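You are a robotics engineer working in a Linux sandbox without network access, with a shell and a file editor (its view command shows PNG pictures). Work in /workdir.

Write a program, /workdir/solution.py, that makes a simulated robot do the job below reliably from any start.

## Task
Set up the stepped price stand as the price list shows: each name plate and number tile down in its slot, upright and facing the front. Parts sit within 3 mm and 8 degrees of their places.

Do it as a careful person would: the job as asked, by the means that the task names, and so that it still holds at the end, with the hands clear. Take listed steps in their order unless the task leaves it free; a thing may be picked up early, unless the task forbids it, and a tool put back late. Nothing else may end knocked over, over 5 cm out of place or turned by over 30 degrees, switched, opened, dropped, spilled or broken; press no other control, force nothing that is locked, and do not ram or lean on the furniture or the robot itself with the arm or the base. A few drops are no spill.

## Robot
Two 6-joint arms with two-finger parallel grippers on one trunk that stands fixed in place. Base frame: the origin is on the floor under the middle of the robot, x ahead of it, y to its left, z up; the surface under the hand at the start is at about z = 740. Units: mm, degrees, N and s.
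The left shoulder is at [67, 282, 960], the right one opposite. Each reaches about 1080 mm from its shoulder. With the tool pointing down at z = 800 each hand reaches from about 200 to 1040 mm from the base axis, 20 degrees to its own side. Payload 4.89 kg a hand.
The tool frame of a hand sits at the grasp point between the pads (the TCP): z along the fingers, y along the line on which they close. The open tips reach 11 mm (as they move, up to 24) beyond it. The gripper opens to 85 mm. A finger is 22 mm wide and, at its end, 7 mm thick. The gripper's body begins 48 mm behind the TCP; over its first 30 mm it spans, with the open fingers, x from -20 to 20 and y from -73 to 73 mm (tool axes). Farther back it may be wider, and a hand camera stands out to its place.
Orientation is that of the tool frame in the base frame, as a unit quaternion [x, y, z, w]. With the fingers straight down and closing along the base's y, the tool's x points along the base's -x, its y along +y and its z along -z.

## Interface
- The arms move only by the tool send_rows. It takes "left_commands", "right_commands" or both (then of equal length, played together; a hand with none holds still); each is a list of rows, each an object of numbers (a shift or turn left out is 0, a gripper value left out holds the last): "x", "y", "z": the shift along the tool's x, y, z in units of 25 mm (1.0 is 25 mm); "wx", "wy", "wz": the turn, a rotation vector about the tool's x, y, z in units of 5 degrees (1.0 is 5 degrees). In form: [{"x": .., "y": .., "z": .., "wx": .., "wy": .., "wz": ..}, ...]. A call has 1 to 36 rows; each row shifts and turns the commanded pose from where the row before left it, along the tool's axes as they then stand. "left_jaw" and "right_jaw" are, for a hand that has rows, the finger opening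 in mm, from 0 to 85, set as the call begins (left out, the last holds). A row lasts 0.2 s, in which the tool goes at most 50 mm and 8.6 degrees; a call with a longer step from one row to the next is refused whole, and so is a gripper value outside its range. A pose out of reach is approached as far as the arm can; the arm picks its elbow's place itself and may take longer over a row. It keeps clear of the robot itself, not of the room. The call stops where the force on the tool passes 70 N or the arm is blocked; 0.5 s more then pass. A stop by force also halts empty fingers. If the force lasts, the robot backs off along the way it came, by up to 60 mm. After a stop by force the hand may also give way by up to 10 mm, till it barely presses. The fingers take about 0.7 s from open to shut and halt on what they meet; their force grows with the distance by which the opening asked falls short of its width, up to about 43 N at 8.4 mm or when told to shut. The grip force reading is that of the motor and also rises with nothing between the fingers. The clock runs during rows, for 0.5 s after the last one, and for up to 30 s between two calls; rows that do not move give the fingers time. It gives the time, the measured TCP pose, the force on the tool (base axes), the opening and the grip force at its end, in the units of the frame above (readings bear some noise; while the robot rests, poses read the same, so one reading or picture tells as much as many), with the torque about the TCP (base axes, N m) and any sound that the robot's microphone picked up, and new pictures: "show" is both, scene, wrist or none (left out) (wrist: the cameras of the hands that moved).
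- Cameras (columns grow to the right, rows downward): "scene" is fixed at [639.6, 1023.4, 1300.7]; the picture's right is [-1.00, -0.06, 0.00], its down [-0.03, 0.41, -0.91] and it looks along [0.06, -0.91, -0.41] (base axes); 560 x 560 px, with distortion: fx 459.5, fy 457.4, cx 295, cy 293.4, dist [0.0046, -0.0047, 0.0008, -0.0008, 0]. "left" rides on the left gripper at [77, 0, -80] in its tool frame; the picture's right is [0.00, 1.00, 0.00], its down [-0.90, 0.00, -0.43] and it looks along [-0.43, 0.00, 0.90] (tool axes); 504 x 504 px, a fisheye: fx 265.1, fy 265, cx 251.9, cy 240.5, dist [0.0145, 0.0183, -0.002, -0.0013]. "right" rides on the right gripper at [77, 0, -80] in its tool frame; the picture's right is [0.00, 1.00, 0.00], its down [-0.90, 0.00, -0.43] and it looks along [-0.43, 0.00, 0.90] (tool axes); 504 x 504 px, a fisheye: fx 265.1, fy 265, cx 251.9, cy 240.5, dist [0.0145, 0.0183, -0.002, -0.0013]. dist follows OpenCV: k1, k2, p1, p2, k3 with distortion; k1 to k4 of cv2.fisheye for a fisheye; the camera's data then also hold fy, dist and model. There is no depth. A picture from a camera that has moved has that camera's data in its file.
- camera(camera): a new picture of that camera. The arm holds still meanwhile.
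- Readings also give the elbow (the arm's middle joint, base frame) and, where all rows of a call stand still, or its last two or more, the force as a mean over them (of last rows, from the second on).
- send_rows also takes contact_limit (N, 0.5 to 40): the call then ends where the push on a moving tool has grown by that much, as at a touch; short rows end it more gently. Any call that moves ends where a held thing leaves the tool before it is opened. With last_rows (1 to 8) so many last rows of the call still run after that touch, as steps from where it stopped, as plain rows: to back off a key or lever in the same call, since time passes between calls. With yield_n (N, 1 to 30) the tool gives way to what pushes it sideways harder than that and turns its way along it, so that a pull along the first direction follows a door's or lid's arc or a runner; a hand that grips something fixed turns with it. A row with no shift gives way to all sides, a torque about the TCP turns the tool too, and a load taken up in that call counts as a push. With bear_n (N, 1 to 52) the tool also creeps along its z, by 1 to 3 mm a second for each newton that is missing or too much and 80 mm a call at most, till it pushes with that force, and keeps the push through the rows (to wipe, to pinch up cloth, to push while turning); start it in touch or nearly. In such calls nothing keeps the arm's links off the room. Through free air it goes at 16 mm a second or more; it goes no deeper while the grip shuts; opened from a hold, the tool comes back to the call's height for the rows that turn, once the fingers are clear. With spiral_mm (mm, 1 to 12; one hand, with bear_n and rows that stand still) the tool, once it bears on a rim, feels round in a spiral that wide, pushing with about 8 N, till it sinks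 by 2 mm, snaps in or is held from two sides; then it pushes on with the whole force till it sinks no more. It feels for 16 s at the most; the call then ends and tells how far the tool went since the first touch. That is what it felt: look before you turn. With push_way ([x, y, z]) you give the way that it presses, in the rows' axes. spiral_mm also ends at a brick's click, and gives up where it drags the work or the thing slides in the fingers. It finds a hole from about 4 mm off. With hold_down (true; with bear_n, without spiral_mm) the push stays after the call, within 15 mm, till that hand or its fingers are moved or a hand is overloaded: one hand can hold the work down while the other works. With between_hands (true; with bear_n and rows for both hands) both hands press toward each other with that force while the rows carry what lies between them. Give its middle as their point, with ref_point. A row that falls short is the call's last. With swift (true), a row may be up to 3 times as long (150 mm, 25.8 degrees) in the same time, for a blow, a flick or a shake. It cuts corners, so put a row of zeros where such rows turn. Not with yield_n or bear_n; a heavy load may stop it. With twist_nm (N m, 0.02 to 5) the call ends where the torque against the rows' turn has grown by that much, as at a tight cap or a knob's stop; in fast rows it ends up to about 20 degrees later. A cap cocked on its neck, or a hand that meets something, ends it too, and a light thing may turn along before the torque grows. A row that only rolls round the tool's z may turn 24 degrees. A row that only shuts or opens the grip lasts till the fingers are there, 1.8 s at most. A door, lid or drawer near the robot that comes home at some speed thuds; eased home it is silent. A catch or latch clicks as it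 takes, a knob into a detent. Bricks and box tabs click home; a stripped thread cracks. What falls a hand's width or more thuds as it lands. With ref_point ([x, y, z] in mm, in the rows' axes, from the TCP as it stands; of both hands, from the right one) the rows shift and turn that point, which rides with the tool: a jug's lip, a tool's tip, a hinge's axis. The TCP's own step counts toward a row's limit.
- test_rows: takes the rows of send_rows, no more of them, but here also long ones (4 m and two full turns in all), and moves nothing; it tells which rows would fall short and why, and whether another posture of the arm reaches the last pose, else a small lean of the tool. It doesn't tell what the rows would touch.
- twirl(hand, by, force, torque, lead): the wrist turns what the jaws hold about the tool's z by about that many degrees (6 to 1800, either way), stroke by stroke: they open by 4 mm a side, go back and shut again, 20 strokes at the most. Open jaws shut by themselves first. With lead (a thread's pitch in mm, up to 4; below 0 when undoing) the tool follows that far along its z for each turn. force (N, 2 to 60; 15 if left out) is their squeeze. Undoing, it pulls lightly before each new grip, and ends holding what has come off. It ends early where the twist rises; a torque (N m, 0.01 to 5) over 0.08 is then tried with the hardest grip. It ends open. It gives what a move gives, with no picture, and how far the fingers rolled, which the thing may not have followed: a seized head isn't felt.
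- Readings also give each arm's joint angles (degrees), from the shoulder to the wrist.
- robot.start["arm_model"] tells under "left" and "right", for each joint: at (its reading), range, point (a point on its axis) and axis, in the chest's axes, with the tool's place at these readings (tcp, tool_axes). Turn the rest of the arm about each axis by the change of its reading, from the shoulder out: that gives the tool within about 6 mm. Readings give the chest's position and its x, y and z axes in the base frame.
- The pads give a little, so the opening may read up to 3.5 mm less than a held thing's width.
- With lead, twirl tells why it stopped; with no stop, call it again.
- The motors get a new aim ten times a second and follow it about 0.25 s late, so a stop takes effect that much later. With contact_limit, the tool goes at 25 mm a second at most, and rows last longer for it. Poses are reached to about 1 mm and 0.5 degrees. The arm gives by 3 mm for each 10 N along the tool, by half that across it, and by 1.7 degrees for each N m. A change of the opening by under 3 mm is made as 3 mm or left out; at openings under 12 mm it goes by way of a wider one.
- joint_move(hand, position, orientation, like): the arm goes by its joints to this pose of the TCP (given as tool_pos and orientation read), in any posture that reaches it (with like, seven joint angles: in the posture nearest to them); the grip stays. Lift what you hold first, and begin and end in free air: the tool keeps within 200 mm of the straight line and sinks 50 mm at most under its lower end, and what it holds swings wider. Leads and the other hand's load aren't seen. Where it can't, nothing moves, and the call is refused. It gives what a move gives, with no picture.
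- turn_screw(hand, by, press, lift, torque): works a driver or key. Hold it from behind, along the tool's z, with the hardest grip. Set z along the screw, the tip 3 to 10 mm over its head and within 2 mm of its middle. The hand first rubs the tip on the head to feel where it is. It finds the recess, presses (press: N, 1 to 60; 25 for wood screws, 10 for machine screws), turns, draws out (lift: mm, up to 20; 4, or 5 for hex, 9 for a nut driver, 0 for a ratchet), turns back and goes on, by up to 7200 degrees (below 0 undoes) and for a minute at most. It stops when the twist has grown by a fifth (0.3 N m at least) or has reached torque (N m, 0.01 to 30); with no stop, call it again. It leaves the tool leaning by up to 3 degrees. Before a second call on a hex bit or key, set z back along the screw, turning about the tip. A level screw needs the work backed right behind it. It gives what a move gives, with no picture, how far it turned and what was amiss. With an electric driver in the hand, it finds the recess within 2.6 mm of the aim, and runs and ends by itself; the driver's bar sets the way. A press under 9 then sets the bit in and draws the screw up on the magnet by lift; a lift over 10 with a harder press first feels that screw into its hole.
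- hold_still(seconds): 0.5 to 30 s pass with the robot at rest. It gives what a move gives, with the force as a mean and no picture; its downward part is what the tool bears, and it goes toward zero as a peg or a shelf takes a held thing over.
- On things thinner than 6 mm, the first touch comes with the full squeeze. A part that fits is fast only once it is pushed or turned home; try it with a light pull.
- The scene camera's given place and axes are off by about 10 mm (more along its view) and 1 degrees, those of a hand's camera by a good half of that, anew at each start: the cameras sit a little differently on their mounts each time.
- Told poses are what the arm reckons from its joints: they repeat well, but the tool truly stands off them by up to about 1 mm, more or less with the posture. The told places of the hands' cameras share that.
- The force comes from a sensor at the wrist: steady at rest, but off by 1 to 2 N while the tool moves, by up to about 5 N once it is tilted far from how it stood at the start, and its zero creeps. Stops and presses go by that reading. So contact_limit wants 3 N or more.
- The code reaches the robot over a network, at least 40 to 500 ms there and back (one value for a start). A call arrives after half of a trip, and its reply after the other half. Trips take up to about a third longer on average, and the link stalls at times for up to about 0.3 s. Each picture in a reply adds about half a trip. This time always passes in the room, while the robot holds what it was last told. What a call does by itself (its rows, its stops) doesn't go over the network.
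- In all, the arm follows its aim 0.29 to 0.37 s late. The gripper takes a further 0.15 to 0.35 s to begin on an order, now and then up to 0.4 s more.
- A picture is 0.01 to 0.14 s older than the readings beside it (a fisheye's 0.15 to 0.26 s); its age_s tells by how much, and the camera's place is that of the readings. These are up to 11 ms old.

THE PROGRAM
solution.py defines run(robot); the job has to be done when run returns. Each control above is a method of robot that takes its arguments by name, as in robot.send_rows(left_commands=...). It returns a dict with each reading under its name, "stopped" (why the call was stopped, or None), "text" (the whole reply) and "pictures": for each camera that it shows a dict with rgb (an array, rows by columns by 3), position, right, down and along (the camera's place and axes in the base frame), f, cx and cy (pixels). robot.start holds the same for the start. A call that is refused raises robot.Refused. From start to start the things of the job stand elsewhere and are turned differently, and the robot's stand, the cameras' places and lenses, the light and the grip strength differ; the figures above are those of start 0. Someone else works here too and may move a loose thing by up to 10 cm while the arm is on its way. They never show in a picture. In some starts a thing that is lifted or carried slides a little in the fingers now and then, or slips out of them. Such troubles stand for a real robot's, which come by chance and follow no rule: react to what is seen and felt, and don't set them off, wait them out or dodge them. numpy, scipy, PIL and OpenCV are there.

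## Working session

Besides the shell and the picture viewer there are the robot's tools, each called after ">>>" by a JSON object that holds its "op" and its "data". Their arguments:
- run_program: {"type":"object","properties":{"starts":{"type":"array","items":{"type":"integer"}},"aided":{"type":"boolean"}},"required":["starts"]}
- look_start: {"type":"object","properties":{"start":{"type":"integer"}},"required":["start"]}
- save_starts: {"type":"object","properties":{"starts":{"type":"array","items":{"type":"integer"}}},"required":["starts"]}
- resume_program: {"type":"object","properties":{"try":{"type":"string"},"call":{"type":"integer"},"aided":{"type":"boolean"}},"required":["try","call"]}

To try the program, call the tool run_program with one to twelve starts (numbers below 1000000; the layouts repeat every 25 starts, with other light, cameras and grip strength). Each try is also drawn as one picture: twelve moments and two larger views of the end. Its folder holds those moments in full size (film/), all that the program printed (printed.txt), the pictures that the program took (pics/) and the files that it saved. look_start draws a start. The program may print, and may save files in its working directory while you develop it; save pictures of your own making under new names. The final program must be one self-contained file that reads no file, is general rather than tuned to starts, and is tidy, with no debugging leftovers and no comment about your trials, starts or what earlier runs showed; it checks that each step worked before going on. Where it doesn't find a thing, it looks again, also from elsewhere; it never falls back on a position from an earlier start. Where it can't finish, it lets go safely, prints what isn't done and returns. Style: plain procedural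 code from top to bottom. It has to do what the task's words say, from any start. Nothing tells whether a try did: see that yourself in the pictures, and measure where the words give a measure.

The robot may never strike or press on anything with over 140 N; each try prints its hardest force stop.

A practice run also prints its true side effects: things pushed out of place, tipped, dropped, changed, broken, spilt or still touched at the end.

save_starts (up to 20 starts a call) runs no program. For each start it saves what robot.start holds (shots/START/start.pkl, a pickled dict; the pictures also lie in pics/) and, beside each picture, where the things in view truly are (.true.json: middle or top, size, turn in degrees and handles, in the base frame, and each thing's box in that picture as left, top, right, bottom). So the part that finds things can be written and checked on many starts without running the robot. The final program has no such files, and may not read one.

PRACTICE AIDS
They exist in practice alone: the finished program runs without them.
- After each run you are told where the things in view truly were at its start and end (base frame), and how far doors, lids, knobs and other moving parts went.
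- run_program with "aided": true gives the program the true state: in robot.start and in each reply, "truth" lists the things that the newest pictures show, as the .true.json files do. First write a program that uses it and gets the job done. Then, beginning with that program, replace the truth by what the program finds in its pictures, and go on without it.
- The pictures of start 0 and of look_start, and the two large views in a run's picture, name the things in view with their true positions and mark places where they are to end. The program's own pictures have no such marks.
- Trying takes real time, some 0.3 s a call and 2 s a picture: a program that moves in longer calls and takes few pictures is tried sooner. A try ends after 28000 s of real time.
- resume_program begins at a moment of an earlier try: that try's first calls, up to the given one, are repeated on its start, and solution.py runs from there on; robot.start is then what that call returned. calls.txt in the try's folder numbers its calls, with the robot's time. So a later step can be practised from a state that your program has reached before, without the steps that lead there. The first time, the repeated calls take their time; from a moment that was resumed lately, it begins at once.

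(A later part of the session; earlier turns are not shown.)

```bash
cd /workdir && cat src/d_survey.py src/e_plan.py
```

```text
# ---------------------------------------------------------------- finding the things

def outline_points(body):
    return apply(pose_of(body), body["edges"][:, :3])


def confidence(world, views, fixture, tolerance=1.5):
    """How well the views bear out a fixture and the parts in it; 0 if they don't show it."""
    groups = [[fixture]] + ([parts_in(fixture)] if len(parts_in(fixture)) > 2 else [])
    shares = [agreement(world, views, bodies, tolerance, 20) for bodies in groups]
    return min((share for share in shares if share is not None), default=0.0)


def recognise(world, view, fixture, centre, radius, headings):
    """Fit a fixture to a close view that shows it within radius of centre. Gives False if it isn't there."""
    results = []
    for pose in guess_fixture(world, [view], fixture, centre, radius, headings)[:8]:
        fixture["local"], view["local"] = pose, view["told"]
        fit(world, [view], [fixture] + parts_in(fixture), [standing(fixture, 30), wobbling(view)], ROUGH_TO_FINE)
        results.append((confidence(world, [view], fixture), on_table(fixture["local"]), view["local"]))
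    score, fixture["local"], view["local"] = max(results, key=lambda result: result[0], default=(0, None, None))
    if score < 0.6:
        fixture["local"], view["local"] = None, view["told"]
    return is_located(fixture)


def locate(world, views, fixture):
    """Seek a fixture in the views, and try the likeliest places with a look from a safe height."""
    headings, tried = np.arange(0, 360, 15), []
    for guess in guess_fixture(world, views, fixture, np.array([500, 0]), 1000, headings):
        place = guess[:3, 3]
        if len(tried) < 3 and all(norm(place - other) > 120 for other in tried):
            tried.append(place)
            offset = 420 * UP - place * (0.2, 0.2, 0)
            views.append(look_at(world, apply(guess, fixture["edges"][:, :3]), offset, lowest=TABLE + 330))
            if recognise(world, views[-1], fixture, place, 120, headings):
                return


def find_fixtures(world):
    """Look over the table, from more and more places, till the list, the racks and the stand are found."""
    views = [make_view(world, arm, world["robot"].start["pictures"][arm["name"]]) for arm in world["arms"]]
    for tilt, arm in itertools.product((15, 30, 0), world["arms"]):
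        for outward_shift in (-280, 270):
            place = arm["base"] + (550, arm["side"] * outward_shift, 240)
            if travel(world, arm, pointing_down(place, 180, tilt)):
                views.append(take_view(world, arm))
        for fixture in world["fixtures"]:
            if not is_located(fixture):
                locate(world, views, fixture)
        if all(is_located(fixture) for fixture in world["fixtures"]):
            return
    missing = [fixture["name"] for fixture in world["fixtures"] if not is_located(fixture)]
    raise RuntimeError("can't find the " + " and the ".join(missing))


def find_again(world, fixture):
    """Find a fixture that may have been moved, looking from higher and higher up. Gives how far it has moved."""
    before, fixture["local"] = fixture["local"], None
    points = apply(before, fixture["edges"][:, :3])
    for height, roll in ((330, None), (420, -90), (420, 90), (500, 0)):
        offset = height * UP - before[:3, 3] * (0.12, 0.12, 0)
        view = look_at(world, points, offset, roll=roll, lowest=max(TABLE + 250, points[:, 2].max() + 110))
        if recognise(world, view, fixture, before[:3, 3], height / 2, yaw_of(before) + np.arange(-45, 46, 15)):
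            return norm(outline_points(fixture) - points, axis=1).max()
    fixture["local"] = before
    raise RuntimeError(f"can't find the {fixture['name']} again")


def holders_in_place(world, view, nearest=None):
    """Refit the holder nearest to the hand, and check the others. If one was moved, find it and give False."""
    for holder in reversed(world["holders"]):
        before = holder["local"]
        if holder is nearest:
            fit(world, [view], [holder] + parts_in(holder), [standing(holder, 2)], (7, 5, 3, 2, 1.5))
        tolerance, least, needed = (2.0, 10, 0.6) if holder is nearest else (4.0, 120, 0.4)
        share = agreement(world, [view], [holder] + parts_in(holder), tolerance, least)
        if share is not None and share < (0.15 if holder["just_found"] else needed):
            holder["local"] = before
            holder["just_found"] = find_again(world, holder) < 4
            return False
    return True


def calibrate(world, arm):
    """Find how the hand's camera sits on its mount, from views of the nearest holders with the wrist turned round."""
    holders = sorted(world["holders"], key=lambda holder: abs(norm(holder["local"][:2, 3] - arm["base"][:2]) - 550))
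    for _ in range(2):
        arm["calibrated"] = True
        views = [look_at(world, outline_points(holders[number]), 290 * UP, [arm], roll)
                 for number, roll in ((0, -140), (0, -50), (1, -10), (0, 50), (0, 140))]
        unknowns = [standing(fixture, 10) for fixture in world["fixtures"]] + [wobbling(view) for view in views]
        unknowns.append((arm["mount"], camera_mount(), spread(5, 5, 5, 0.6, 0.6, 0.6)))
        fit(world, views, located_bodies(world), unknowns, (16, 12) + ROUGH_TO_FINE)
        if confidence(world, views, holders[0]) > 0.65:
            return
        arm["calibrated"], arm["mount"]["local"] = False, camera_mount()
        for holder in holders:
            find_again(world, holder)
    raise RuntimeError(f"the {arm['name']} camera's views don't agree with each other")


# ---------------------------------------------------------------- reading

def flat_picture(world, views, pose, half, body, least=0.93):
    """The green channel of a rectangle (x right, y up) at 1 px a mm, and which of its pixels aren't hidden.

    It comes from the view that shows it largest, and is None if no view shows the least share of it.
    """
    x, y = np.meshgrid(np.arange(2 - half[0], half[0] - 1.9), np.arange(half[1] - 2, 1.9 - half[1], -1))
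    points = apply(pose, np.stack([x, y, 0 * x], axis=-1))
    result, largest = (None, None), 0.0
    for view in views:
        sight = camera_of(view)[:3, 3] - pose[:3, 3]
        shown = unhidden(world, view, points.reshape(-1, 3), body).reshape(x.shape)
        size = shown.mean() * (sight @ pose[:3, 2] - 0.25 * norm(sight)) / norm(sight) ** 3
        if size > largest and shown.mean() > least:
            result, largest = (sample(view["rgb"], project(view, points))[..., 1], shown), size
    return result


def ink_in(picture):
    """How much darker than the paper around it each pixel is."""
    paper = cv2.morphologyEx(cv2.GaussianBlur(picture, (0, 0), 0.8), cv2.MORPH_CLOSE, np.ones((13, 13)))
    return np.maximum(0.96 - (picture + 1) / (paper + 1), 0)


def ink_on(world, views, part):
    """The print on the upper piece of a part's front; None if no view shows it."""
    picture, _ = flat_picture(world, views, pose_of(part) @ frame((0, -3, 8), (90, 0, 0)), (part["size"][0], 18), part)
    return None if picture is None else ink_in(picture)


def is_printed(ink):
    return ink is not None and (ink > 0.15).mean() > 0.05


def likeness(ink, other, scales):
    """Best squared correlation of one print, shifted and enlarged by any of the scales, with another."""
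    if not is_printed(ink) or not is_printed(other):
        return 0.0
    field = cv2.GaussianBlur(np.pad(other, 20), (0, 0), 0.7)
    patterns = [cv2.GaussianBlur(cv2.resize(ink, None, fx=scale, fy=scale), (0, 0), 0.9) for scale in scales]
    best = max(cv2.matchTemplate(field, pattern, cv2.TM_CCORR).max() / norm(pattern) for pattern in patterns)
    return (best / norm(field)) ** 2


def slant(fixture, round_number, distance):
    """Offset for a look at a fixture's front, from another side at each round_number."""
    return (fixture["local"] @ turned(2, (0, 25, -25)[round_number % 3]))[:3, :3] @ unit(np.array([0, -1, 1.1])) * distance


def read_rack(world, rack, round_number):
    """Note the print of each part in the rack, and with it which side is the rack's front."""
    parts = parts_in(rack)
    if round_number == 0 and rack["local"][:3, 1] @ rack["local"][:3, 3] < 0:
        rack["local"] = rack["local"] @ turned(2, 180)
    for _ in range(2):
        views = [look_at(world, np.vstack([outline_points(part) for part in row]), slant(rack, round_number, 200))
                 for row in np.reshape(parts, (len(RACK_ROWS), -1))]
        fit(world, views, [rack] + parts, [standing(rack, 5)] + [wobbling(view) for view in views], ROUGH_TO_FINE)
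        if (agreement(world, views, parts, 2.5) or 0) < 0.5:
            find_again(world, rack)
            return
        for part in parts:
            part["ink"] = ink_on(world, views, part)
        if sum(is_printed(part["ink"]) for part in parts) > len(parts) / 3:
            return
        rack["local"] = rack["local"] @ turned(2, 180)


def read_list(world, round_number):
    """The print in each filled cell of the list, as {number of the stand's slot: signature}; None if not all show."""
    sheet = world["list"]
    corners = [apply(pose, np.array([[-half[0], -half[1], 0], [half[0], half[1], 0]])) for pose, half in sheet["cells"]]
    views, unread = [], corners[::len(STAND_COLUMNS)]
    for rise in (0, 0, 70, 150):
        views.append(look_at(world, apply(sheet["local"], np.vstack(unread)), slant(sheet, round_number, 240) + rise * UP))
        fit(world, views, [sheet], [standing(sheet, 10)] + [wobbling(view) for view in views], ROUGH_TO_FINE)
        if confidence(world, views, sheet, 2.5) < 0.5:
            find_again(world, sheet)
            return None
        pictures = [flat_picture(world, views, sheet["local"] @ pose, half, sheet)[0] for pose, half in sheet["cells"]]
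        unread = [points for points, picture in zip(corners, pictures) if picture is None]
        if not unread:
            paper = np.array([np.percentile(picture, 80) for picture in pictures])
            return {number: ink_in(pictures[number]) for number in np.flatnonzero(paper > 0.55 * np.median(paper))}
    return None


def read_jobs(world):
    """Which part belongs in which slot, as (part, slot), lower steps first. A spare part belongs where it is."""
    slots, parts = world["stand"]["slots"], world["parts"]
    for round_number in range(4):
        for rack in reversed(world["racks"]):
            read_rack(world, rack, round_number)
        cells = read_list(world, round_number)
        if cells:
            scales = np.arange(1.05, 1.45, 0.015)
            scores = np.array([[likeness(part["ink"], ink, scales) if part["size"] == slots[number]["size"] else -1.0
                                for part in parts] for number, ink in cells.items()])
            rows, columns = linear_sum_assignment(scores, maximize=True)
            if np.all(scores[rows, columns] > np.maximum(0.7, scores.max(1) - 0.1)):
                jobs = [(parts[column], slots[number]) for number, column in zip(cells, columns)]
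                return jobs + [(part, part["slot"]) for column, part in enumerate(parts) if column not in columns]
    raise RuntimeError("can't match the parts with the price list")


# ---------------------------------------------------------------- planning grips

def make_grasps(size):
    """Ways to hold a part: the tool's poses in the part's frame, the widths held, the pad areas used, and costs."""
    def anchors(half):
        return (-9, -2, 2, 9) if half < 5 else np.linspace(7 - half, half - 7, int(half // 8) * 2 + 1)

    pad = np.array([(x, 0, -z) for x in np.arange(-10, 11, 2) for z in np.arange(1, 37, 2)])
    found = []
    for closing in (np.eye(4), turned(2, 90), turned(0, 90)):
        half = np.abs(size @ closing[:3, :3]).round()
        width, by_faces = 2 * half[1], half[1] == size[1]
        if width + SLACK > OPEN:
            continue
        places = frame([(x, 0, z) for x in anchors(half[0]) for z in anchors(half[2])])
        turns = (turned(1, np.arange(0, 360, 15))[:, None] @ turned(2, [0, 180])).reshape(-1, 4, 4)
        corners = frame([(0, 0, 0)] if by_faces else [(-11, 0, 0), (11, 0, 0)])
        tips = (closing @ places[:, None, None] @ turns[:, None] @ corners).reshape(-1, 4, 4)
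        points = apply(tips, pad)
        touching = np.all(np.abs(points) + 0.01 < size, axis=-1)
        area = 4.0 * touching.sum(1)
        lever = norm((points * touching[..., None]).sum(1), axis=1) / np.maximum(touching.sum(1), 1)
        tools = tips @ frame((0, 0, -tip_reach(width)))
        good = (area > (110 if by_faces else 18)) & ~touching[:, pad[:, 2] < -34].any(1)
        good[good] = clearance(tools[good, None] @ hand_boxes(width + SLACK), [box((0, 0, 0), size)], 3) >= 3
        cost = 300 / np.sqrt(area[good]) + 0.2 * lever[good] + (0 if by_faces else 20)
        found.append((tools[good], np.full(good.sum(), width), area[good], cost))
    return dict(zip(("pose", "width", "area", "cost"), map(np.concatenate, zip(*found))))


def backed(tools, distance):
    """Tool pose(s) drawn back from a grip, as steeply as the pads' plane lets them."""
    closing = tools[..., :3, 1]
    return frame(distance * unit(UP - closing * closing[..., 2:])) @ tools


def grasp_costs(world, arm, part, place, most_lean=48):
    """What each grasp costs with the part at this pose; inf where the hand can't get in and out."""
    grasps, obstacles = world["grasps"][part["size"]], obstacles_for(world, arm, part)
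    tools = place @ grasps["pose"]
    lean = np.degrees(np.arccos(np.clip(-tools[:, 2, 2], -1, 1)))
    costs = np.where(lean < most_lean, grasps["cost"] / 2 + lean ** 2 / 100, np.inf)
    for width in np.unique(grasps["width"]):
        opened, shut = hand_boxes(width + SLACK, 1.0), hand_boxes(width, 1.0)
        for poses, shape, margin, price in ((tools, shut, 0, np.inf), (tools, opened, 0, np.inf),
                                            (raised(tools, HOVER), shut, 0, np.inf),
                                            *((backed(tools, way), opened, 0, np.inf) for way in (15, 35, HOVER)),
                                            (tools, opened, 3, 10.0)):
            left = np.flatnonzero(np.isfinite(costs) & (grasps["width"] == width))
            costs[left[~free_poses(arm, poses[left], shape, obstacles, margin)]] += price
    return costs + 0.02 * np.abs(solve_arm(arm, tools)[1][:, 3])


def grasp_of(world, part, number):
    return {key: values[number] for key, values in world["grasps"][part["size"]].items()}


def make_rest(parent, local, slot=None):
    """A rest is a node where a part can be put down, on a surface or depth mm deep in a slot."""
    return {"parent": parent, "local": local, "slot": slot, "depth": 0.0 if slot is None else slot["depth"]}


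def height_over(part, rest):
    return pose_of(part)[2, 3] - pose_of(rest)[2, 3]


def free_slots(holders, part):
    return [slot for holder in holders for slot in holder["slots"] if slot["part"] is None or slot["part"] is part]


def slot_rests(holders, part):
    """All the ways in which a part can stand in the holders' empty slots."""
    rests = []
    for slot, facing, quarter in itertools.product(free_slots(holders, part), (0, 180), (0, 90, 180, 270)):
        wide, high = part["size"][::-2] if quarter % 180 else part["size"][::2]
        if wide <= slot["size"][0]:
            local = slot["local"] @ frame((high - slot["size"][2]) * UP, facing * UP) @ turned(1, quarter)
            rests.append(make_rest(slot["parent"], local, slot))
    return rests


def spare_rests(world, part):
    """Where a part can wait for a new grip: in an empty rack slot any way round, or lying flat on top of one."""
    rests, obstacles = slot_rests(world["racks"], part), known_boxes(world, part)[0]
    for slot, tilt, heading in itertools.product(free_slots(world["racks"], part), (90, 270), (0, 90, 180, 270)):
        height = slot["depth"] + part["size"][1] - slot["size"][2]
        flat = slot["local"] @ frame(height * UP, heading * UP) @ turned(0, tilt)
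        if clearance((raised(slot["parent"]["local"] @ flat, 9) @ part["boxes"])[None], obstacles, 8) >= 8:
            rests.append(make_rest(slot["parent"], flat))
    return rests


def plan_move(world, part, slot):
    """The first move, as (arm, grasp, rest), of a short chain that brings the part into the slot; None if none does."""
    rests = [part, make_rest(slot["parent"], slot["local"], slot)] + spare_rests(world, part)
    poses = np.array([pose_of(rest) for rest in rests])
    remaining = 1 + np.arccos(np.clip(poses[:, 2, 2], -1, 1)) / 1.5 + [0.5 * (not rest["slot"]) for rest in rests]
    remaining[1] = 0
    grasps = world["grasps"][part["size"]]
    firm = (grasps["width"] == 2 * part["size"][1]) & (grasps["area"] > 220)
    costs, reached = {}, {0: None}
    queue = [(1 + remaining[target], 1, 0, target) for target in range(1, len(rests))]
    heapq.heapify(queue)
    while queue and len(costs) < 150:
        _, steps, origin, target = heapq.heappop(queue)
        if target in reached:
            continue
        for number in {origin, target} - set(costs):
            costs[number] = np.array([grasp_costs(world, arm, part, poses[number])
                                      + 5 * arm["parked"] + 10 * (not arm["calibrated"]) for arm in world["arms"]])
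        if np.isinf(costs[0]).all():
            return None
        total = costs[origin] + costs[target] + np.where(firm | (target != 1), 0, np.inf)
        if np.isfinite(total.min()):
            arm, grasp = np.unravel_index(total.argmin(), total.shape)
            reached[target] = reached[origin] or (world["arms"][arm], grasp_of(world, part, grasp), rests[target])
            if target == 1:
                return reached[target]
            for onward in range(1, len(rests)):
                way = norm(poses[onward, :3, 3] - poses[target, :3, 3]) / 2000
                heapq.heappush(queue, (steps + 0.6 + remaining[onward] + way, steps + 1, target, onward))
    return None
```

```bash
cd /workdir && cat src/e_z_lost.py src/f_handle.py src/g_run.py
```

```text
# ---------------------------------------------------------------- checking parts, and finding lost ones

def rested(world, part, poses):
    """The poses raised or lowered till the part lies on what is under it."""
    points = apply(poses, part["edges"][::2, :3])
    footprint = 0.9 * points[..., :2] + 0.1 * poses[:, None, :2, 3]
    corner = footprint.min((0, 1))
    cells = np.rint((footprint - corner) / 3).astype(int)
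    x, y = 3 * np.indices(cells.max((0, 1)) + 1)
    sky = 1e5
    rays = np.stack([x, y, 0 * x - sky], axis=-1).reshape(-1, 3) / sky
    drops = ray_hits(np.r_[corner, TABLE + sky], rays, known_boxes(world, part)[0]).min(0).reshape(x.shape)
    ground = TABLE + sky - drops[cells[..., 0], cells[..., 1]]
    return frame(np.outer((ground - points[..., 2]).max(1), UP)) @ poses


def settle(world, part):
    """Note a loose part as standing in the slot, or lying flat on the surface, that its pose nearly fits."""
    pose = pose_of(part)
    for rest, flip in itertools.product(slot_rests(world["holders"], part), FLIPS):
        miss = twist(inv(pose_of(rest) @ flip) @ pose)
        if norm(miss[:3]) < 3.5 and abs(height_over(part, rest)) < 2 and norm(miss[3:]) < 8:
            attach(part, rest["parent"], rest["local"] @ flip, rest["slot"])
            return
    tilt = np.degrees(np.cross(pose[:3, 1], UP)) * np.sign(pose[2, 1])
    flat = rested(world, part, frame(pose[:3, 3], [tilt]) @ frame(-pose[:3, 3]) @ pose)[0]
    if norm(outline_points(part) - apply(flat, part["edges"][:, :3]), axis=1).max() < 4:
        pose = flat
    attach(part, None, pose)
    for holder in world["holders"]:
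        if clearance((pose @ part["boxes"])[None], holder["local"] @ holder["boxes"], 3) < 3:
            attach(part, holder, inv(holder["local"]) @ pose)


def part_in_place(world, views, part):
    """Refit a resting part, within the play of its slot, and tell whether it is there."""
    doubt = spread(1, 1, 1, 1, 1, 1)
    if part["slot"] is not None:
        axes = block_diag(*[(inv(part["noted"]) @ part["slot"]["local"])[:3, :3]] * 2)
        leaning = np.array([0, -0.5, 0, 1.5, 0, 0])
        doubt = axes @ (spread(1.0, 0.3, 0.1, 0.3, 0.1, 0.2) + np.outer(leaning, leaning)) @ axes.T
    fit(world, views, [part], [(part, part["noted"], doubt)], (9, 6, 4, 3, 2))
    share = agreement(world, views, [part], 2.0)
    strayed = norm(twist(inv(part["noted"]) @ part["local"])[:3]) > 5
    if part["slot"] is None:
        settle(world, part)
    return not strayed and (share is None or share > 0.5)


def print_shown(world, views, part, flip, ink):
    """Near 1 if the views show this print on the flipped part's front, near -1 if they show none, 0 if it's hidden."""
    face = pose_of(part) @ flip @ frame((0, -3, 0), (90, 0, 0))
    picture, shown = flat_picture(world, views, face, part["size"][::2], part, 0.1)
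    if picture is None or not is_printed(ink):
        return 0.0
    known = cv2.GaussianBlur(np.pad(ink, ((0, len(picture) - len(ink)), (0, 0))), (0, 0), 2)
    seen = cv2.GaussianBlur(ink_in(picture) * shown, (0, 0), 2)
    seen *= known.max() / max(seen.max(), 0.4 * known.max())
    return np.sum(shown * (known ** 2 - (seen - known) ** 2 * 2 * (known > 0.1 * known.max()))) / np.sum(known ** 2)


def identify(world, views, part):
    """Tell by the print which way round a part is, and trade places if it is really another of the unsure parts."""
    pose = pose_of(part)
    toppled = unit((pose[:3, 3] - part["last_seen"]) * (1, 1, 0) + 10 * UP)
    choices = []
    for other, flip in itertools.product(world["parts"], FLIPS):
        if other is part or (other["size"] == part["size"] and not other["sure"]):
            trust = 0.6 * (other["sure"] and np.trace(flip) == 4) + 0.05 * toppled @ (pose @ flip)[:3, 2]
            choices.append((print_shown(world, views, part, flip, other["ink"]) + trust, other, flip))
    score, other, flip = max(choices, key=lambda choice: choice[0])
    here, there = (part["parent"], part["noted"] @ flip, part["slot"]), (other["parent"], other["noted"], other["slot"])
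    attach(other, None, None)
    attach(part, *there)
    attach(other, *here)
    other["sure"] = score > 0.45


def look_around(world, place, holder, offset, bearings):
    """Views of a place, from the offset (in the holder's axes) turned by each bearing that a hand gets to."""
    points = place + np.array([(x, y, 0) for x in (-0.3, 0.3) for y in (-0.3, 0.3)]) * offset[2]
    views = []
    for side in on_table(holder["local"]) @ turned(2, bearings):
        with contextlib.suppress(RuntimeError):
            views.append(look_at(world, points, side[:3, :3] @ offset))
            holders_in_place(world, views[-1])
    if views:
        fit(world, views, located_bodies(world), [wobbling(view) for view in views], (5, 3, 2, 1.5))
    return views


def check_parts(world, views, place, radius):
    """Give up for lost the parts near a place that the views don't bear out. Gives the other ones there."""
    near = [part for part in world["parts"] if is_located(part) and norm(pose_of(part)[:2, 3] - place[:2]) < radius]
    for part in near:
        if not part_in_place(world, views, part):
            give_up_for_lost(part)
    return [part for part in near if is_located(part)]


def guess_part(world, views, part, centre, radius):
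    """Likely poses, best first, of a part that lies, leans or stands within radius of centre."""
    random, count = world["random"], 50000
    all_maps = [search_maps(world, view) for view in views]
    best = np.reshape([pose_of(rest) for rest in slot_rests(world["holders"], part)], (-1, 4, 4))
    best = best[norm(best[:, :2, 3] - centre[:2], axis=1) < radius]
    places = centre + random.uniform(-radius, radius, (count, 3))
    for kept in (300, 100, 100):
        tilts = np.clip(random.uniform(-30, 170, count), 0, 90)
        turns = turned(2, random.uniform(0, 360, count)) @ turned(0, tilts) @ turned(1, 90 * (np.arange(count) % 2))
        poses = np.concatenate([best, rested(world, part, frame(places) @ turns)])
        best = distinct(poses, outline_scores(all_maps, part["edges"][::2], poses, 3), kept, 8)
        places = best[(random.random(count) ** 2 * len(best)).astype(int), :3, 3] + random.normal(0, 10, (count, 3))
    freedom = (0.6, 0.6, 0.6, 2, 2, 2)
    best = climb(world, all_maps, part["edges"], best, freedom, (3, 3, 3, 2.5, 2.5))[:24]
    return climb(world, all_maps, part["edges"], best, freedom, (2.5, 2.5, 2, 2, 2, 1.5, 1.5, 1.5))


def seek_part(world, views, part, centre, radius):
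    """Fit a part afresh to views that show it within radius of centre. Gives False if it isn't there."""
    attach(part, None, None)
    boxes, results = known_boxes(world)[0], [(0.5, None)]
    for pose in guess_part(world, views, part, centre, radius)[:10]:
        part["local"] = pose
        fit(world, views, [part], [(part, pose, spread(3, 3, 3, 8, 8, 8))], (4, 3, 3, 2, 2, 1.5))
        if clearance(box(part["local"][:3, 3], (0.1, 0.1, 0.1))[None, None], boxes, 1) > 0:
            shown = sum(len(visible_edges(world, view, [part])[0]) for view in views) / len(part["edges"])
            share = np.mean([agreement(world, views, [part], tolerance) or 0.0 for tolerance in (1.0, 2.0)])
            results.append((share * shown / (shown + 0.2), part["local"]))
    part["local"] = max(results, key=lambda result: result[0])[1]
    if is_located(part):
        settle(world, part)
        part_in_place(world, views, part)
    return is_located(part)


def find_part(world, part):
    """Look for a lost part, and for any that it knocked, where it was last seen and then round the holders."""
    stand, sides = world["stand"], np.arange(0, 360, 90)
    places = [part["last_seen"]] * 2 + [holder["local"][:3, 3] for holder in world["holders"]]
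    for number, place in enumerate(np.array(places) * (1, 1, 0) + (TABLE + 30) * UP):
        views = look_around(world, place, stand, (0, -120, 290), sides + 45 * number)
        check_parts(world, views, place, 180)
        for size in (TILE, PLATE):
            while lost := next((each for each in world["parts"] if each["size"] == size and not is_located(each)), None):
                if not seek_part(world, views, lost, place, 180):
                    break
                spot = pose_of(lost)[:3, 3]
                close = views + look_around(world, spot, stand, (0, -130, 170), sides + 45 * (number + 1))
                if not seek_part(world, close, lost, spot, 30):
                    break
                identify(world, close, lost)
        if is_located(part):
            return True
    return False


def inspect(world, holder, centre, radius, bearings):
    """Check from a slant the places and the print of the parts within radius of a point on a holder."""
    views = look_around(world, apply(holder["local"], centre)[0], holder, (0, -125, 140), bearings)
    for part in check_parts(world, views, apply(holder["local"], centre)[0], radius):
        if is_located(part):
            identify(world, views, part)


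# ---------------------------------------------------------------- handling

def approach(world, arm, goal, holder):
    """Go to a pose over the holder, with a look before sinking near the stand. Gives the view from there, or None."""
    stops = [goal]
    if goal[2, 3] < TABLE + 210 and clearance((goal @ hand_boxes(arm["jaw"]))[None], leeway(world), 20) < 20:
        stops.insert(0, lifted_to(arm, goal, TABLE + 230))
    for stop in stops:
        if not travel(world, arm, stop):
            return None
        view = take_view(world, arm)
        if not holders_in_place(world, view, holder):
            return None
    for each in world["holders"]:
        each["just_found"] = False
    return view


def measure_in_hand(world, view, part):
    """Find how far the held part has slid and turned between the pads."""
    gripped = part["noted"]
    axes = block_diag(gripped[:3, :3], gripped[:3, :3])
    down = unit(-part["parent"]["local"][2, :3] * (1, 0, 1))
    results = [(0.4, gripped)]
    for slide in np.arange(0, 31, 3.0):
        expected = part["local"] = frame(slide * down) @ gripped
        doubt = spread(0.5 + slide / 15, 0.3, 0.5 + slide / 15, 0.3, 0.5 + slide / 6, 0.3)
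        doubt[:3, :3] += 9 * np.outer(down, down)
        fit(world, [view], [part], [(part, expected, axes.T @ doubt @ axes)], (5, 3, 2, 1.5))
        results.append(((agreement(world, [view], [part], 1.0) or 0.0) - slide / 300, part["local"]))
    part["local"] = max(results, key=lambda result: result[0])[1]


def let_go(world, arm):
    """Open the fingers from a grip and draw them back."""
    arm["part"] = None
    send(world, arm, [arm["aim"]], jaw=arm["grasp"]["width"] + SLACK)
    send(world, arm, line(arm["aim"], backed(arm["aim"], HOVER), 16))


def grip(world, arm, part, grasp):
    """Look at the part from just above it, go down and shut the fingers on it. Gives True if they hold it."""
    if not arm["calibrated"]:
        calibrate(world, arm)
    arm["grasp"] = grasp
    send(world, arm, [arm["aim"]], jaw=grasp["width"] + SLACK)
    view = approach(world, arm, backed(pose_of(part) @ grasp["pose"], HOVER), part["parent"])
    if view is None:
        return False
    if part_in_place(world, [view], part):
        tool = pose_of(part) @ grasp["pose"]
        near = backed(tool, HOVER - 12)
        send(world, arm, np.concatenate([line(arm["aim"], near, 5), line(near, tool, 5)]), contact_limit=10)
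        if norm(arm["local"][:3, 3] - tool[:3, 3]) < 4:
            send(world, arm, [arm["aim"]], jaw=0)
            if abs(arm["jaw"] - grasp["width"]) < 3.6:
                # The pads square and centre the part, but along them it stays where it stood.
                held = inv(grasp["pose"])
                held[[0, 2], 3] = (inv(arm["local"]) @ pose_of(part))[[0, 2], 3]
                arm.update(part=part, origin=make_rest(part["parent"], part["noted"], part["slot"]))
                attach(part, arm, held)
                return True
        let_go(world, arm)
    give_up_for_lost(part)
    return False


def put_down(world, arm, rest):
    """Carry the held part to the rest, feel it home and let go. Gives False if it is still held or got lost."""
    part = arm["part"]
    for _ in range(6):
        if arm["part"] is None:
            break
        view = approach(world, arm, raised(pose_of(rest) @ inv(part["local"]), HOVER), rest["parent"])
        if view is None or arm["part"] is None:
            continue
        measure_in_hand(world, view, part)
        tool, unslid = pose_of(rest) @ inv([part["local"], part["noted"]])
        above = raised(tool, max(height_over(part, rest) - 8, rest["depth"] + 10))
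        below = raised(tool, min(unslid[2, 3] - tool[2, 3], 0) - 2)
        send(world, arm, np.concatenate([line(arm["aim"], above, 4), line(above, below, 4)]), contact_limit=12)
        if arm["part"] is not None and rest["depth"] and 4 < height_over(part, rest) < rest["depth"] + 8:
            send(world, arm, [arm["aim"]] * 3, bear_n=8, spiral_mm=4, push_way=(-arm["aim"][2, :3]).tolist())
        if arm["part"] is not None and height_over(part, rest) < 3 + rest["depth"] / 3:
            attach(part, rest["parent"], rest["local"], rest["slot"])
            let_go(world, arm)
            return True
    return False


def free_hand(world, arm):
    """Put a part that is still held back where it came from, or else down on what is under it."""
    with contextlib.suppress(RuntimeError):
        put_down(world, arm, arm["origin"])
    if arm["part"] is not None:
        way = outline_points(arm["part"])[:, 2].min() - TABLE
        send(world, arm, line(arm["aim"], raised(arm["aim"], -way), 4), contact_limit=6)
    if arm["part"] is not None:
        give_up_for_lost(arm["part"])
        let_go(world, arm)


def can_slide(world, rack, goal):
    """Whether a rack can slide to the goal without coming close to the other things."""
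    others = [fixture["local"] @ fixture["boxes"] for fixture in world["fixtures"] if fixture is not rack]
    way = np.concatenate([[rack["local"]], line(rack["local"], goal, 10)])
    gaps = clearance(way[:, None] @ rack["boxes"], np.concatenate(others), 12)
    return gaps.min() > gaps[0] - 1


def slide_rack(world, rack, goal):
    """Take a rack by one of the parts in it and slide it to the goal. Gives False if no hand can."""
    start, choices = rack["local"], []
    way = unit(goal[:3, 3] - start[:3, 3])
    for arm, part in itertools.product(world["arms"], parts_in(rack)):
        grasps = world["grasps"][part["size"]]
        lever = np.cross(apply(pose_of(part), grasps["pose"][:, :3, 3]) - start[:3, 3], way)[:, 2]
        total = np.where(grasps["area"] > 400, 0.4 * np.abs(lever) + 20 * arm["parked"], np.inf)
        for pose in (goal, start):
            rack["local"] = pose
            total = total + grasp_costs(world, arm, part, pose_of(part))
        choices.append((total.min(), arm, part, grasp_of(world, part, total.argmin())))
    cost, arm, part, grasp = min(choices, key=lambda choice: choice[0], default=(np.inf, None, None, None))
    if np.isfinite(cost) and grip(world, arm, part, grasp):
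        end, origin = on_table(goal) @ inv(on_table(rack["local"])) @ arm["aim"], arm["origin"]
        send(world, arm, line(arm["aim"], end, 5), contact_limit=30)
        rack["local"] = on_table(arm["local"] @ inv(grasp["pose"]) @ inv(origin["local"]))
        attach(part, rack, origin["local"], origin["slot"])
        let_go(world, arm)
        find_again(world, rack)
    return np.isfinite(cost)


def draw_near(world, part):
    """Slide the rack of a part that is out of reach toward the robot, no farther than need be."""
    rack, start = part["parent"], part["parent"]["local"]
    if rack["home"] is None:
        rack["home"] = on_table(start)
    choices = []
    for aside, forward in itertools.product((-20, 0, 20, 40), (20, 40, 60, 80, 100)):
        goal = rack["home"] @ frame((-aside * np.sign(start[:3, 0] @ start[:3, 3]), -forward, 0))
        if can_slide(world, rack, goal) and norm(goal[:2, 3] - start[:2, 3]) > 15:
            rack["local"] = goal
            cost = min(grasp_costs(world, arm, part, pose_of(part)).min() for arm in world["arms"])
            choices.append((cost + 0.25 * np.hypot(aside, forward), goal))
            rack["local"] = start
    cost, goal = min(choices, key=lambda choice: choice[0], default=(np.inf, None))
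    return np.isfinite(cost) and slide_rack(world, rack, goal)


def put_racks_back(world):
    """Return each rack that was drawn near, as far as a hand reaches."""
    for rack, share in itertools.product(world["racks"], (1.0, 1.0, 0.9, 0.8, 0.65)):
        if rack["home"] is not None and norm(rack["local"][:2, 3] - rack["home"][:2, 3]) > 15:
            goal = blend(on_table(rack["local"]), rack["home"], share)
            if can_slide(world, rack, goal):
                slide_rack(world, rack, goal)


def is_set(part, slot):
    return part["slot"] is slot and np.allclose(part["noted"], slot["local"], atol=0.01)


def set_part(world, part, slot):
    """Bring a part into its slot from wherever it is, unless no way there is found."""
    for _ in range(20):
        if (not is_located(part) and not find_part(world, part)) or is_set(part, slot):
            return
        if slot["part"] is not None and slot["part"] is not part:
            return
        move = plan_move(world, part, slot)
        if move is None:
            if any(part["parent"] is rack for rack in world["racks"]) and draw_near(world, part):
                continue
            return
        arm, grasp, rest = move
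        if grip(world, arm, part, grasp):
            send(world, arm, line(arm["aim"], raised(arm["aim"], HOVER), 12))
            if put_down(world, arm, rest):
                inspect(world, rest["parent"], rest["local"][:3, 3], 5, [0] if part["sure"] else [0, 180])
            free_hand(world, arm)


# ---------------------------------------------------------------- the job

def make_world(robot):
    sheet, stand = make_price_list(), make_stand()
    racks = [make_rack("tile", TILE, WHITE, 5, 53.0), make_rack("plate", PLATE, YELLOW, 2, 135.0)]
    world = {"robot": robot, "list": sheet, "stand": stand, "racks": racks, "holders": racks + [stand],
             "fixtures": [sheet] + racks + [stand], "parts": parts_in(racks[0]) + parts_in(racks[1]),
             "arms": [make_arm(robot.start, "left", 1), make_arm(robot.start, "right", -1)],
             "grasps": {size: make_grasps(size) for size in (TILE, PLATE)}, "random": np.random.default_rng(0)}
    note_readings(world, robot.start)
    for arm in world["arms"]:
        arm["aim"] = arm["local"]
    return world


def attempt(step, world, *arguments):
    """Do a step and give its result; if it can't go on, say why and give None."""
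    try:
        return step(world, *arguments)
    except (RuntimeError, world["robot"].Refused) as trouble:
        print("Trouble:", trouble)
        return None


def survey(world):
    """Find the things and read them. Gives the jobs."""
    find_fixtures(world)
    calibrate(world, next(arm for arm in world["arms"] if not arm["parked"]))
    return read_jobs(world)


def inspect_stand(world):
    """Check all that stands in the stand once more, a quarter at a time."""
    for slots in np.reshape(world["stand"]["slots"], (2, -1)):
        for size, radius in ((PLATE, 40), (TILE, 75)):
            centre = np.mean([slot["local"][:3, 3] for slot in slots if slot["size"] == size], axis=0)
            inspect(world, world["stand"], centre, radius, [0])


def report(world, jobs):
    undone = [] if jobs else ["no part is set"]
    for part, slot in jobs:
        if not (is_set(part, slot) and part["sure"]):
            number = [each is slot for each in slot["parent"]["slots"]].index(True) + 1
            undone.append(f"the {part['name']} for slot {number} of the {slot['parent']['name']}, from its front left")
    for rack in world["racks"]:
        if rack["home"] is not None and norm(rack["local"][:2, 3] - rack["home"][:2, 3]) > 40:
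            undone.append(f"the {rack['name']} isn't back in its place")
    print("Not done: " + "; ".join(undone) if undone else "The stand shows the price list.")


def run(robot):
    world = make_world(robot)
    jobs = attempt(survey, world) or []
    for _ in range(4):
        if all(is_set(part, slot) for part, slot in jobs):
            break
        for size in (PLATE, TILE):
            for part, slot in jobs:
                if part["size"] == size:
                    attempt(set_part, world, part, slot)
                    for arm in world["arms"]:
                        attempt(free_hand, world, arm)
            attempt(put_racks_back, world)
        attempt(inspect_stand, world)
    for arm in world["arms"]:
        attempt(park, world, arm)
    report(world, jobs)
```

```bash
cd /workdir && cat build.sh dev/harness.py dev/more.py dev/inject.py; cat tmp/off.py; ls runs | tail -20
```

```text
#!/bin/bash
cd /workdir
cat src/*.py > solution.py
[ "$1" = final ] || cat dev/harness.py >> solution.py
python3 -m py_compile solution.py && wc -l solution.py


# ======== development harness (not part of the final program)
import pickle as _pk, time as _tm, builtins as _bi, traceback as _tb, os as _os
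np.set_printoptions(suppress=True, precision=2, linewidth=200)
_log = open('log.txt', 'w')
class _S: pass
_S.depth = 0; _S.calls = []; _S.views = 0; _S.last = None; _S.world = None; _S.hook = None
def _p(*a): _bi.print('  ' * _S.depth + ' '.join(str(x) for x in a), file=_log, flush=True)
def _sh(x):
    if isinstance(x, dict):
        if 'fixtures' in x: return ''
        if 'label' in x: return x['label']
        if 'name' in x: return x['name']
        if 'told' in x: return 'view%s' % x.get('n')
        if 'depth' in x and 'local' in x: return 'rest(%s %s)' % (_sh(x['parent']), twist(x['local']).round())
        if 'width' in x and 'pose' in x: return 'grasp(%s %s)' % (x['width'], twist(x['pose']).round())
        return 'dict%d' % len(x)
    if isinstance(x, np.ndarray):
        if x.shape == (4, 4): return str(twist(x).round(1))
        return str(x.round(2)) if x.size <= 6 else 'arr%s' % (x.shape,)
    if isinstance(x, (list, tuple)): return '[' + ','.join(_sh(y) for y in x) + ']' if len(x) < 7 else 'list%d' % len(x)
    if isinstance(x, (float, np.floating)): return '%.2f' % x
    return str(x)
def _wrap(name, post=None, brief=False):
    if name not in globals(): return
    f = globals()[name]
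    def g(*a, **k):
        head = name + ' ' + ' '.join(_sh(x) for x in a) + ' ' + ' '.join('%s=%s' % (n, _sh(x)) for n, x in k.items())
        if not brief: _p('>', head)
        _S.depth += 1; t = _tm.process_time()
        try: r = f(*a, **k)
        finally: _S.depth -= 1
        _p('<', head if brief else name, '=', _sh(r), post(r, *a, **k) if post else '', 't=%.0f cpu=%.1f' % (_S.last['time'], _tm.process_time() - t))
        return r
    globals()[name] = g
class _Rec:
    def __init__(s, r): s.r = r; s.start = r.start; s.Refused = r.Refused; _S.last = r.start; _S.calls.append(('start', {}, r.start))
    def __getattr__(s, n):
        def f(**k):
            r = _S.hook(s.r, n, k) if _S.hook else getattr(s.r, n)(**k)
            _S.calls.append((n, k, r))
            if 'time' in r: _S.last = r
            if r.get('truth'): _S.truth = r['truth']
            if r.get('stopped') or r.get('heard') or 'bear_n' in k:
                h = 'left' if 'left_commands' in k else 'right'
                _p('! call', len(_S.calls) - 1, 'SPIRAL' if 'spiral_mm' in k else '', (r.get('stopped') or '')[:70], r.get('heard') or '', r[h + '_tool_pos'], r[h + '_force'], r[h + '_gripper_width'])
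            return r
        return f
def _snap(world, tag, **extra):
    w = {k: v for k, v in world.items() if k not in ('robot', 'grasps')}
    _pk.dump((w, extra), open('snap_%s.pkl' % tag, 'wb'))
def _draw(w, v, tag=''):
    z = 2
    im = cv2.resize(np.clip(v['rgb'] * 1.2, 0, 255).astype('u1'), None, fx=z, fy=z, interpolation=cv2.INTER_CUBIC)
    B = [b for b in w['fixtures'] + w['parts'] if is_located(b)]
    e = visible_edges(w, v, B)[0] if B else []
    if len(e):
        m, _ = measure_edges(v, e, 2)
        for p, k in zip(project(v, e[:, :3]), m): cv2.circle(im, tuple(int(q) for q in np.rint((p + .5) * z - .5)), 1 if abs(k) < 1.5 else 2, (0, 255, 0) if abs(k) < 1.5 else (255, 0, 255), -1)
    cv2.putText(im, '%s %s' % (v.get('n'), tag), (5, 25), 0, .8, (0, 255, 0), 2)
    cv2.imwrite('v%03d.jpg' % v.get('n', 999), im[:, :, ::-1], [cv2.IMWRITE_JPEG_QUALITY, 88])
_S.pending = []
def _flush(w, tag=''):
    for v in _S.pending: _draw(w, v, tag)
    _S.pending = []
    return ''
_tv = take_view
def take_view(world, arm):
    v = _tv(world, arm); v['n'] = len(_S.calls) - 1; _S.pending.append(v); return v
def _fx(w): return ' | '.join('%s %s' % (f['name'], twist(f['local'])[[0, 1, 2, 5]].round(1)) for f in w['fixtures'] if is_located(f))
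_NAMES = list('000112345567899') + ['CHOPP', 'QUILO', 'COXINHA', 'X-SALADA', 'MARMITEX', 'PASTEL']
_WANT = ['COXINHA', None, '7', '2', '5', 'X-SALADA', '1', '3', '8', '0', 'MARMITEX', '1', '9', '5', '0', 'QUILO', '6', '4', '9', '0']
def _jobs(r, w):
    _flush(w)
    got = [None] * 20
    for part, slot in r[:19]: got[[s is slot for s in w['stand']['slots']].index(True)] = part['label'].split('#')[0]
    return 'READ_OK' if got == _WANT else 'READ_WRONG %s' % got
def _cells(r, w, *a):
    _flush(w, 'list')
    if not r or any(p['ink'] is None for p in w['parts']): return ''
    good, margin = [], []
    for n, ink in r.items():
        s = [(likeness(p['ink'], ink, np.arange(1.05, 1.45, 0.015)), p['label'].split('#')[0] == _WANT[n]) for p in w['parts'] if p['size'] == w['stand']['slots'][n]['size']]
        good.append(min([x for x, ok in s if ok], default=-1)); margin.append(good[-1] - max(x for x, ok in s if not ok))
    return 'LIKE min %.2f margin %.2f' % (min(good), min(margin))
def _world(r, *a):
    _S.world = r
    for i, (p, n) in enumerate(zip(r['parts'], _NAMES)): p['label'] = '%s#%d' % (n, i)
    return ''
def _true(part):
    T = [t for t in getattr(_S, 'truth', []) if sorted(t['size']) == sorted(2 * x for x in part['size'])]
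    if not T or not is_located(part): return ''
    P = pose_of(part); t = min(T, key=lambda t: norm(t['centre'] - P[:3, 3])); d = P[:3, :3].T @ (t['centre'] - P[:3, 3])
    return 'TRUE-est %s tilt %s/%.1f' % (d.round(1), t['tilt'], np.degrees(np.arccos(min(1, P[2, 2])))) if norm(d) < 28 else ''
_wrap('make_world', _world, True)
_wrap('confidence', None, True)
_wrap('look_at', lambda r, w, p, o, *a, **k: '%s stray %s lean %.0f' % (r['arm']['name'], (camera_of(r)[:3, 3] - p.mean(0) - o).round(), np.degrees(np.arccos(min(1, -r['local'][2, 2])))), True)
_wrap('locate', lambda r, w, *a: _flush(w, 'locate') + _fx(w))
_wrap('find_again')
_wrap('calibrate', lambda r, w, a: _flush(w, 'cal') + 'MOUNT %s %s' % (twist(inv(camera_mount()) @ a['mount']['local']), _fx(w)))
_wrap('read_rack', lambda r, w, *a: _flush(w, 'rack') + _fx(w))
_wrap('read_list', _cells)
_wrap('read_jobs', _jobs)
if _os.path.exists('/workdir/dev/more.py'): exec(open('/workdir/dev/more.py').read())
_run = run
def run(robot):
    if robot.start.get('truth'): _p('TRUTH', [(t['name'][:12], t['centre'], t['yaw']) for t in robot.start['truth'] if t['name'][:11] in ('stepped pri', 'number four', 'burger name')])
    try: _run(_Rec(robot))
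    except Exception: _p(_tb.format_exc()); print('EXC', _tb.format_exc()[-300:])
    finally:
        if _S.world: _flush(_S.world); _snap(_S.world, 'end')
        _pk.dump(_S.calls, open('calls.pkl', 'wb'))
_wrap('set_part', lambda r, w, p, s: _flush(w) + 'SET=%s ' % is_set(p, s) + _true(p))
_wrap('plan_move', None, True)
_wrap('grip', lambda r, w, a, p, g: _flush(w, 'grip') + 'jaw %.1f lean %.0f' % (a['jaw'], np.degrees(np.arccos(min(1, -a['local'][2, 2])))), True)
_wrap('put_down', None, True)
_wrap('part_in_place', lambda r, w, v, p: _flush(w, 'part') + '%s %s %s' % (_sh(agreement(w, v, [p], 2.0)), twist(inv(p['noted']) @ p['local'])[:4].round(1), _true(p)), True)
_mih = measure_in_hand
def measure_in_hand(world, view, part):
    a = part['noted']; _mih(world, view, part)
    _p('INHAND', _sh(view), _sh(agreement(world, [view], [part], 1.0) or 0.0), twist(inv(a) @ part['local']).round(1), _true(part)); _flush(world, 'hand')
    _S.hands.append((view['n'], view['arm']['name'], view['arm']['mount']['local'], a, part['label'], [f['local'] for f in world['fixtures']], [pose_of(p) if is_located(p) else None for p in world['parts']]))
    _pk.dump(_S.hands, open('hands.pkl', 'wb'))
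_S.hands = []
_wrap('find_part', lambda r, w, p: _flush(w, 'find') + _true(p))
_wrap('slide_rack', lambda r, w, *a: _fx(w))
_wrap('draw_near')
_wrap('nudge')
_wrap('inspect_stand')
_sp = seek_part
def seek_part(world, views, part, *a):
    _snap(world, 'lost%d' % len(_S.calls), views=views, part=part, args=a, truth=sum([_S.calls[v['n']][2].get('truth') or [] for v in views], []))
    r = _sp(world, views, part, *a)
    _p('SEEK', len(_S.calls), r, *([_sh(pose_of(part)), _sh(agreement(world, views, [part], 1.5)), 'slot' if part['slot'] else '', _sh(part['parent']), _true(part)] if r else []))
    return r
_id = identify
def identify(world, views, part):
    s = [print_shown(world, views, part, f, part['ink']) for f in FLIPS]; was = part['sure']; P = pose_of(part)
    _id(world, views, part)
    _p('FRONT' if not (was and part['sure'] and s[0] > .5) else 'PRINT', part['sure'], _sh(s), part['label'], '' if is_located(part) and norm(pose_of(part)[:3, 3] - P[:3, 3]) < 6 else 'SWAP')
def print(*a): _p('FINAL', *a); _bi.print(*a)
if _os.path.exists('/workdir/dev/inject.py'): exec(open('/workdir/dev/inject.py').read())
_hip = holders_in_place
def holders_in_place(world, view, nearest=None):
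    r = _hip(world, view, nearest)
    _p('HOLD', _sh(view), r, *['[%s] %s %s  = %s' % (int(view['local'][2, 3]), h['name'], '2.00' if h is nearest else 'far', _sh(agreement(world, [view], [h] + parts_in(h), *((2.0, 10) if h is nearest else (4.0, 120))))) for h in world['holders']])
    return r
_CHANCE=.2;_NEAR=.75
# practice only: let go of a carried part on purpose to exercise the recovery
_rng = np.random.default_rng(int(_tm.time() * 1000) % 100000)
_pd = put_down
_S.dropped = set()
def put_down(world, arm, rest):
    part = arm['part']
    if part is not None and part['label'] not in _S.dropped:
        _S.dropped.add(part['label'])
        if _rng.random() < _CHANCE * (2 if part["size"] == PLATE else 0.7):
            goal = lifted_to(arm, raised(pose_of(rest) @ inv(part['local']), HOVER), TABLE + 230)
            route = find_route(world, arm, goal)
            if route is not None:
                k = int(_rng.integers(1, 8)) if _rng.random() < _NEAR else int(_rng.integers(1, len(route)))
                wob = frame(_rng.normal(size=3) * (2, 2, 0), _rng.normal(size=3) * 2)
                send(world, arm, route[:k] @ wob) if k > 1 else send(world, arm, [arm['aim'] @ wob])
                _p('INJECT', part['label'], k, len(route), _sh(arm['local']))
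                send(world, arm, [arm['aim']], jaw=12); send(world, arm, [arm['aim']], jaw=0)
    return _pd(world, arm, rest)
import pickle,glob,time,json,sys
exec(''.join(open(f).read() for f in sorted(glob.glob('/workdir/src/*.py'))))
np.set_printoptions(suppress=True,precision=2,linewidth=200)
def truth(i):
    T=json.load(open(f'/workdir/shots/{i%25}/pics/000_scene.true.json'))['things'];d={}
    for t in T: d.setdefault(t['name'],frame((*t['centre'][:2],740),(0,0,t['yaw'])))
    return [d['number four tile']@frame((0,200,0)),d['number four tile'],d['burger name plate']@frame((-67.5,0,0)),d['stepped price stand']]
class Fake:
    Refused=ValueError
    def __init__(q,s): q.start=s;q.r=dict(s)
    def send_rows(q,**k):
        h='left' if 'left_commands' in k else 'right'
        P=frame(q.r[h+'_tool_pos'],Rotation.from_quat(q.r[h+'_orientation']).as_rotvec(degrees=True))
        for r in k[h+'_commands']:
            v=np.array(list(r.values()));assert norm(v[:3])<2 and norm(v[3:])*5<8.6,v
            P=P@frame(v[:3]*25,v[3:]*5)
        q.r[h+'_tool_pos']=P[:3,3];q.r[h+'_orientation']=Rotation.from_matrix(P[:3,:3]).as_quat();q.r['stopped']=None
        if h+'_jaw' in k: q.r[h+'_gripper_width']=max(k[h+'_jaw'],6)
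        return q.r
_G={}
_mg=make_grasps
def make_grasps(s):
    if s not in _G: _G[s]=_mg(s)
    return _G[s]
def layout(i):
    w=make_world(Fake(pickle.load(open(f'/workdir/shots/{i%25}/start.pkl','rb'))))
    for f,t in zip(w['fixtures'],truth(i)): f['local']=t
    w['arms'][0]['calibrated']=True;park(w,w['arms'][1])
    N=list('000112345567899')+['CHOPP','QUILO','COXINHA','X-SALADA','MARMITEX','PASTEL']
    W=['COXINHA',None,'7','2','5','X-SALADA','1','3','8','0','MARMITEX','1','9','5','0','QUILO','6','4','9','0'];jobs=[]
    for p,n in zip(w['parts'],N): p['label']=n
    for s,n in zip(w['stand']['slots'],W):
        if n: k=N.index(n);N[k]='';jobs.append((w['parts'][k],s))
    return w,sorted(jobs,key=lambda j:j[0]['size']!=PLATE)
def lean(T): return np.degrees(np.arccos(min(1,-T[2,2])))
def draw(w,v,bodies,z=2,gain=1.2):
    im=cv2.resize(np.clip(v['rgb']*gain,0,255).astype('u1'),None,fx=z,fy=z,interpolation=cv2.INTER_CUBIC)
    e,_=visible_edges(w,v,bodies)
    if len(e):
        m,_=measure_edges(v,e,2)
        for p,k in zip(project(v,e[:,:3]),m): cv2.circle(im,tuple(int(q) for q in np.rint((p+.5)*z-.5)),2 if z>2 else 1,(0,255,0) if abs(k)<1.5 else (255,0,255),-1)
    return im
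def sheet(ims,n,f='/workdir/tmp/a.png'):
    ims=list(ims)
    while len(ims)%n: ims.append(ims[0]*0)
    cv2.imwrite(f,np.vstack([np.hstack(ims[r:r+n]) for r in range(0,len(ims),n)])[:,:,::-1])
def load(run,tag='end'):
    w,x=pickle.load(open(f'/workdir/runs/{run}/snap_{tag}.pkl','rb'));w['grasps']={s:make_grasps(s) for s in (TILE,PLATE)}
    for p in w['parts']:
        p.setdefault('noted',p['local']);p.setdefault('sure',True)
    w['list']['colours'][:]=UNKNOWN
    return w,x
def calls(run): return pickle.load(open(f'/workdir/runs/{run}/calls.pkl','rb'))
def viewof(w,C,n):
    r=C[n][2]
    for a in w['arms']: a['part']=None
    note_readings(w,r);h=list(r['pictures'])[0];v=make_view(w,w['arms'][h=='right'],r['pictures'][h]);v['n']=n;return v
009_start9
010_start0
010_start18
010_start9
011_start18
011_start9
012_start23
012_start26
012_start3
012_start51
012_start7
012_start9
013_start0
013_start1
013_start3
013_start4
014_start0
014_start1
014_start6
014_start7
```

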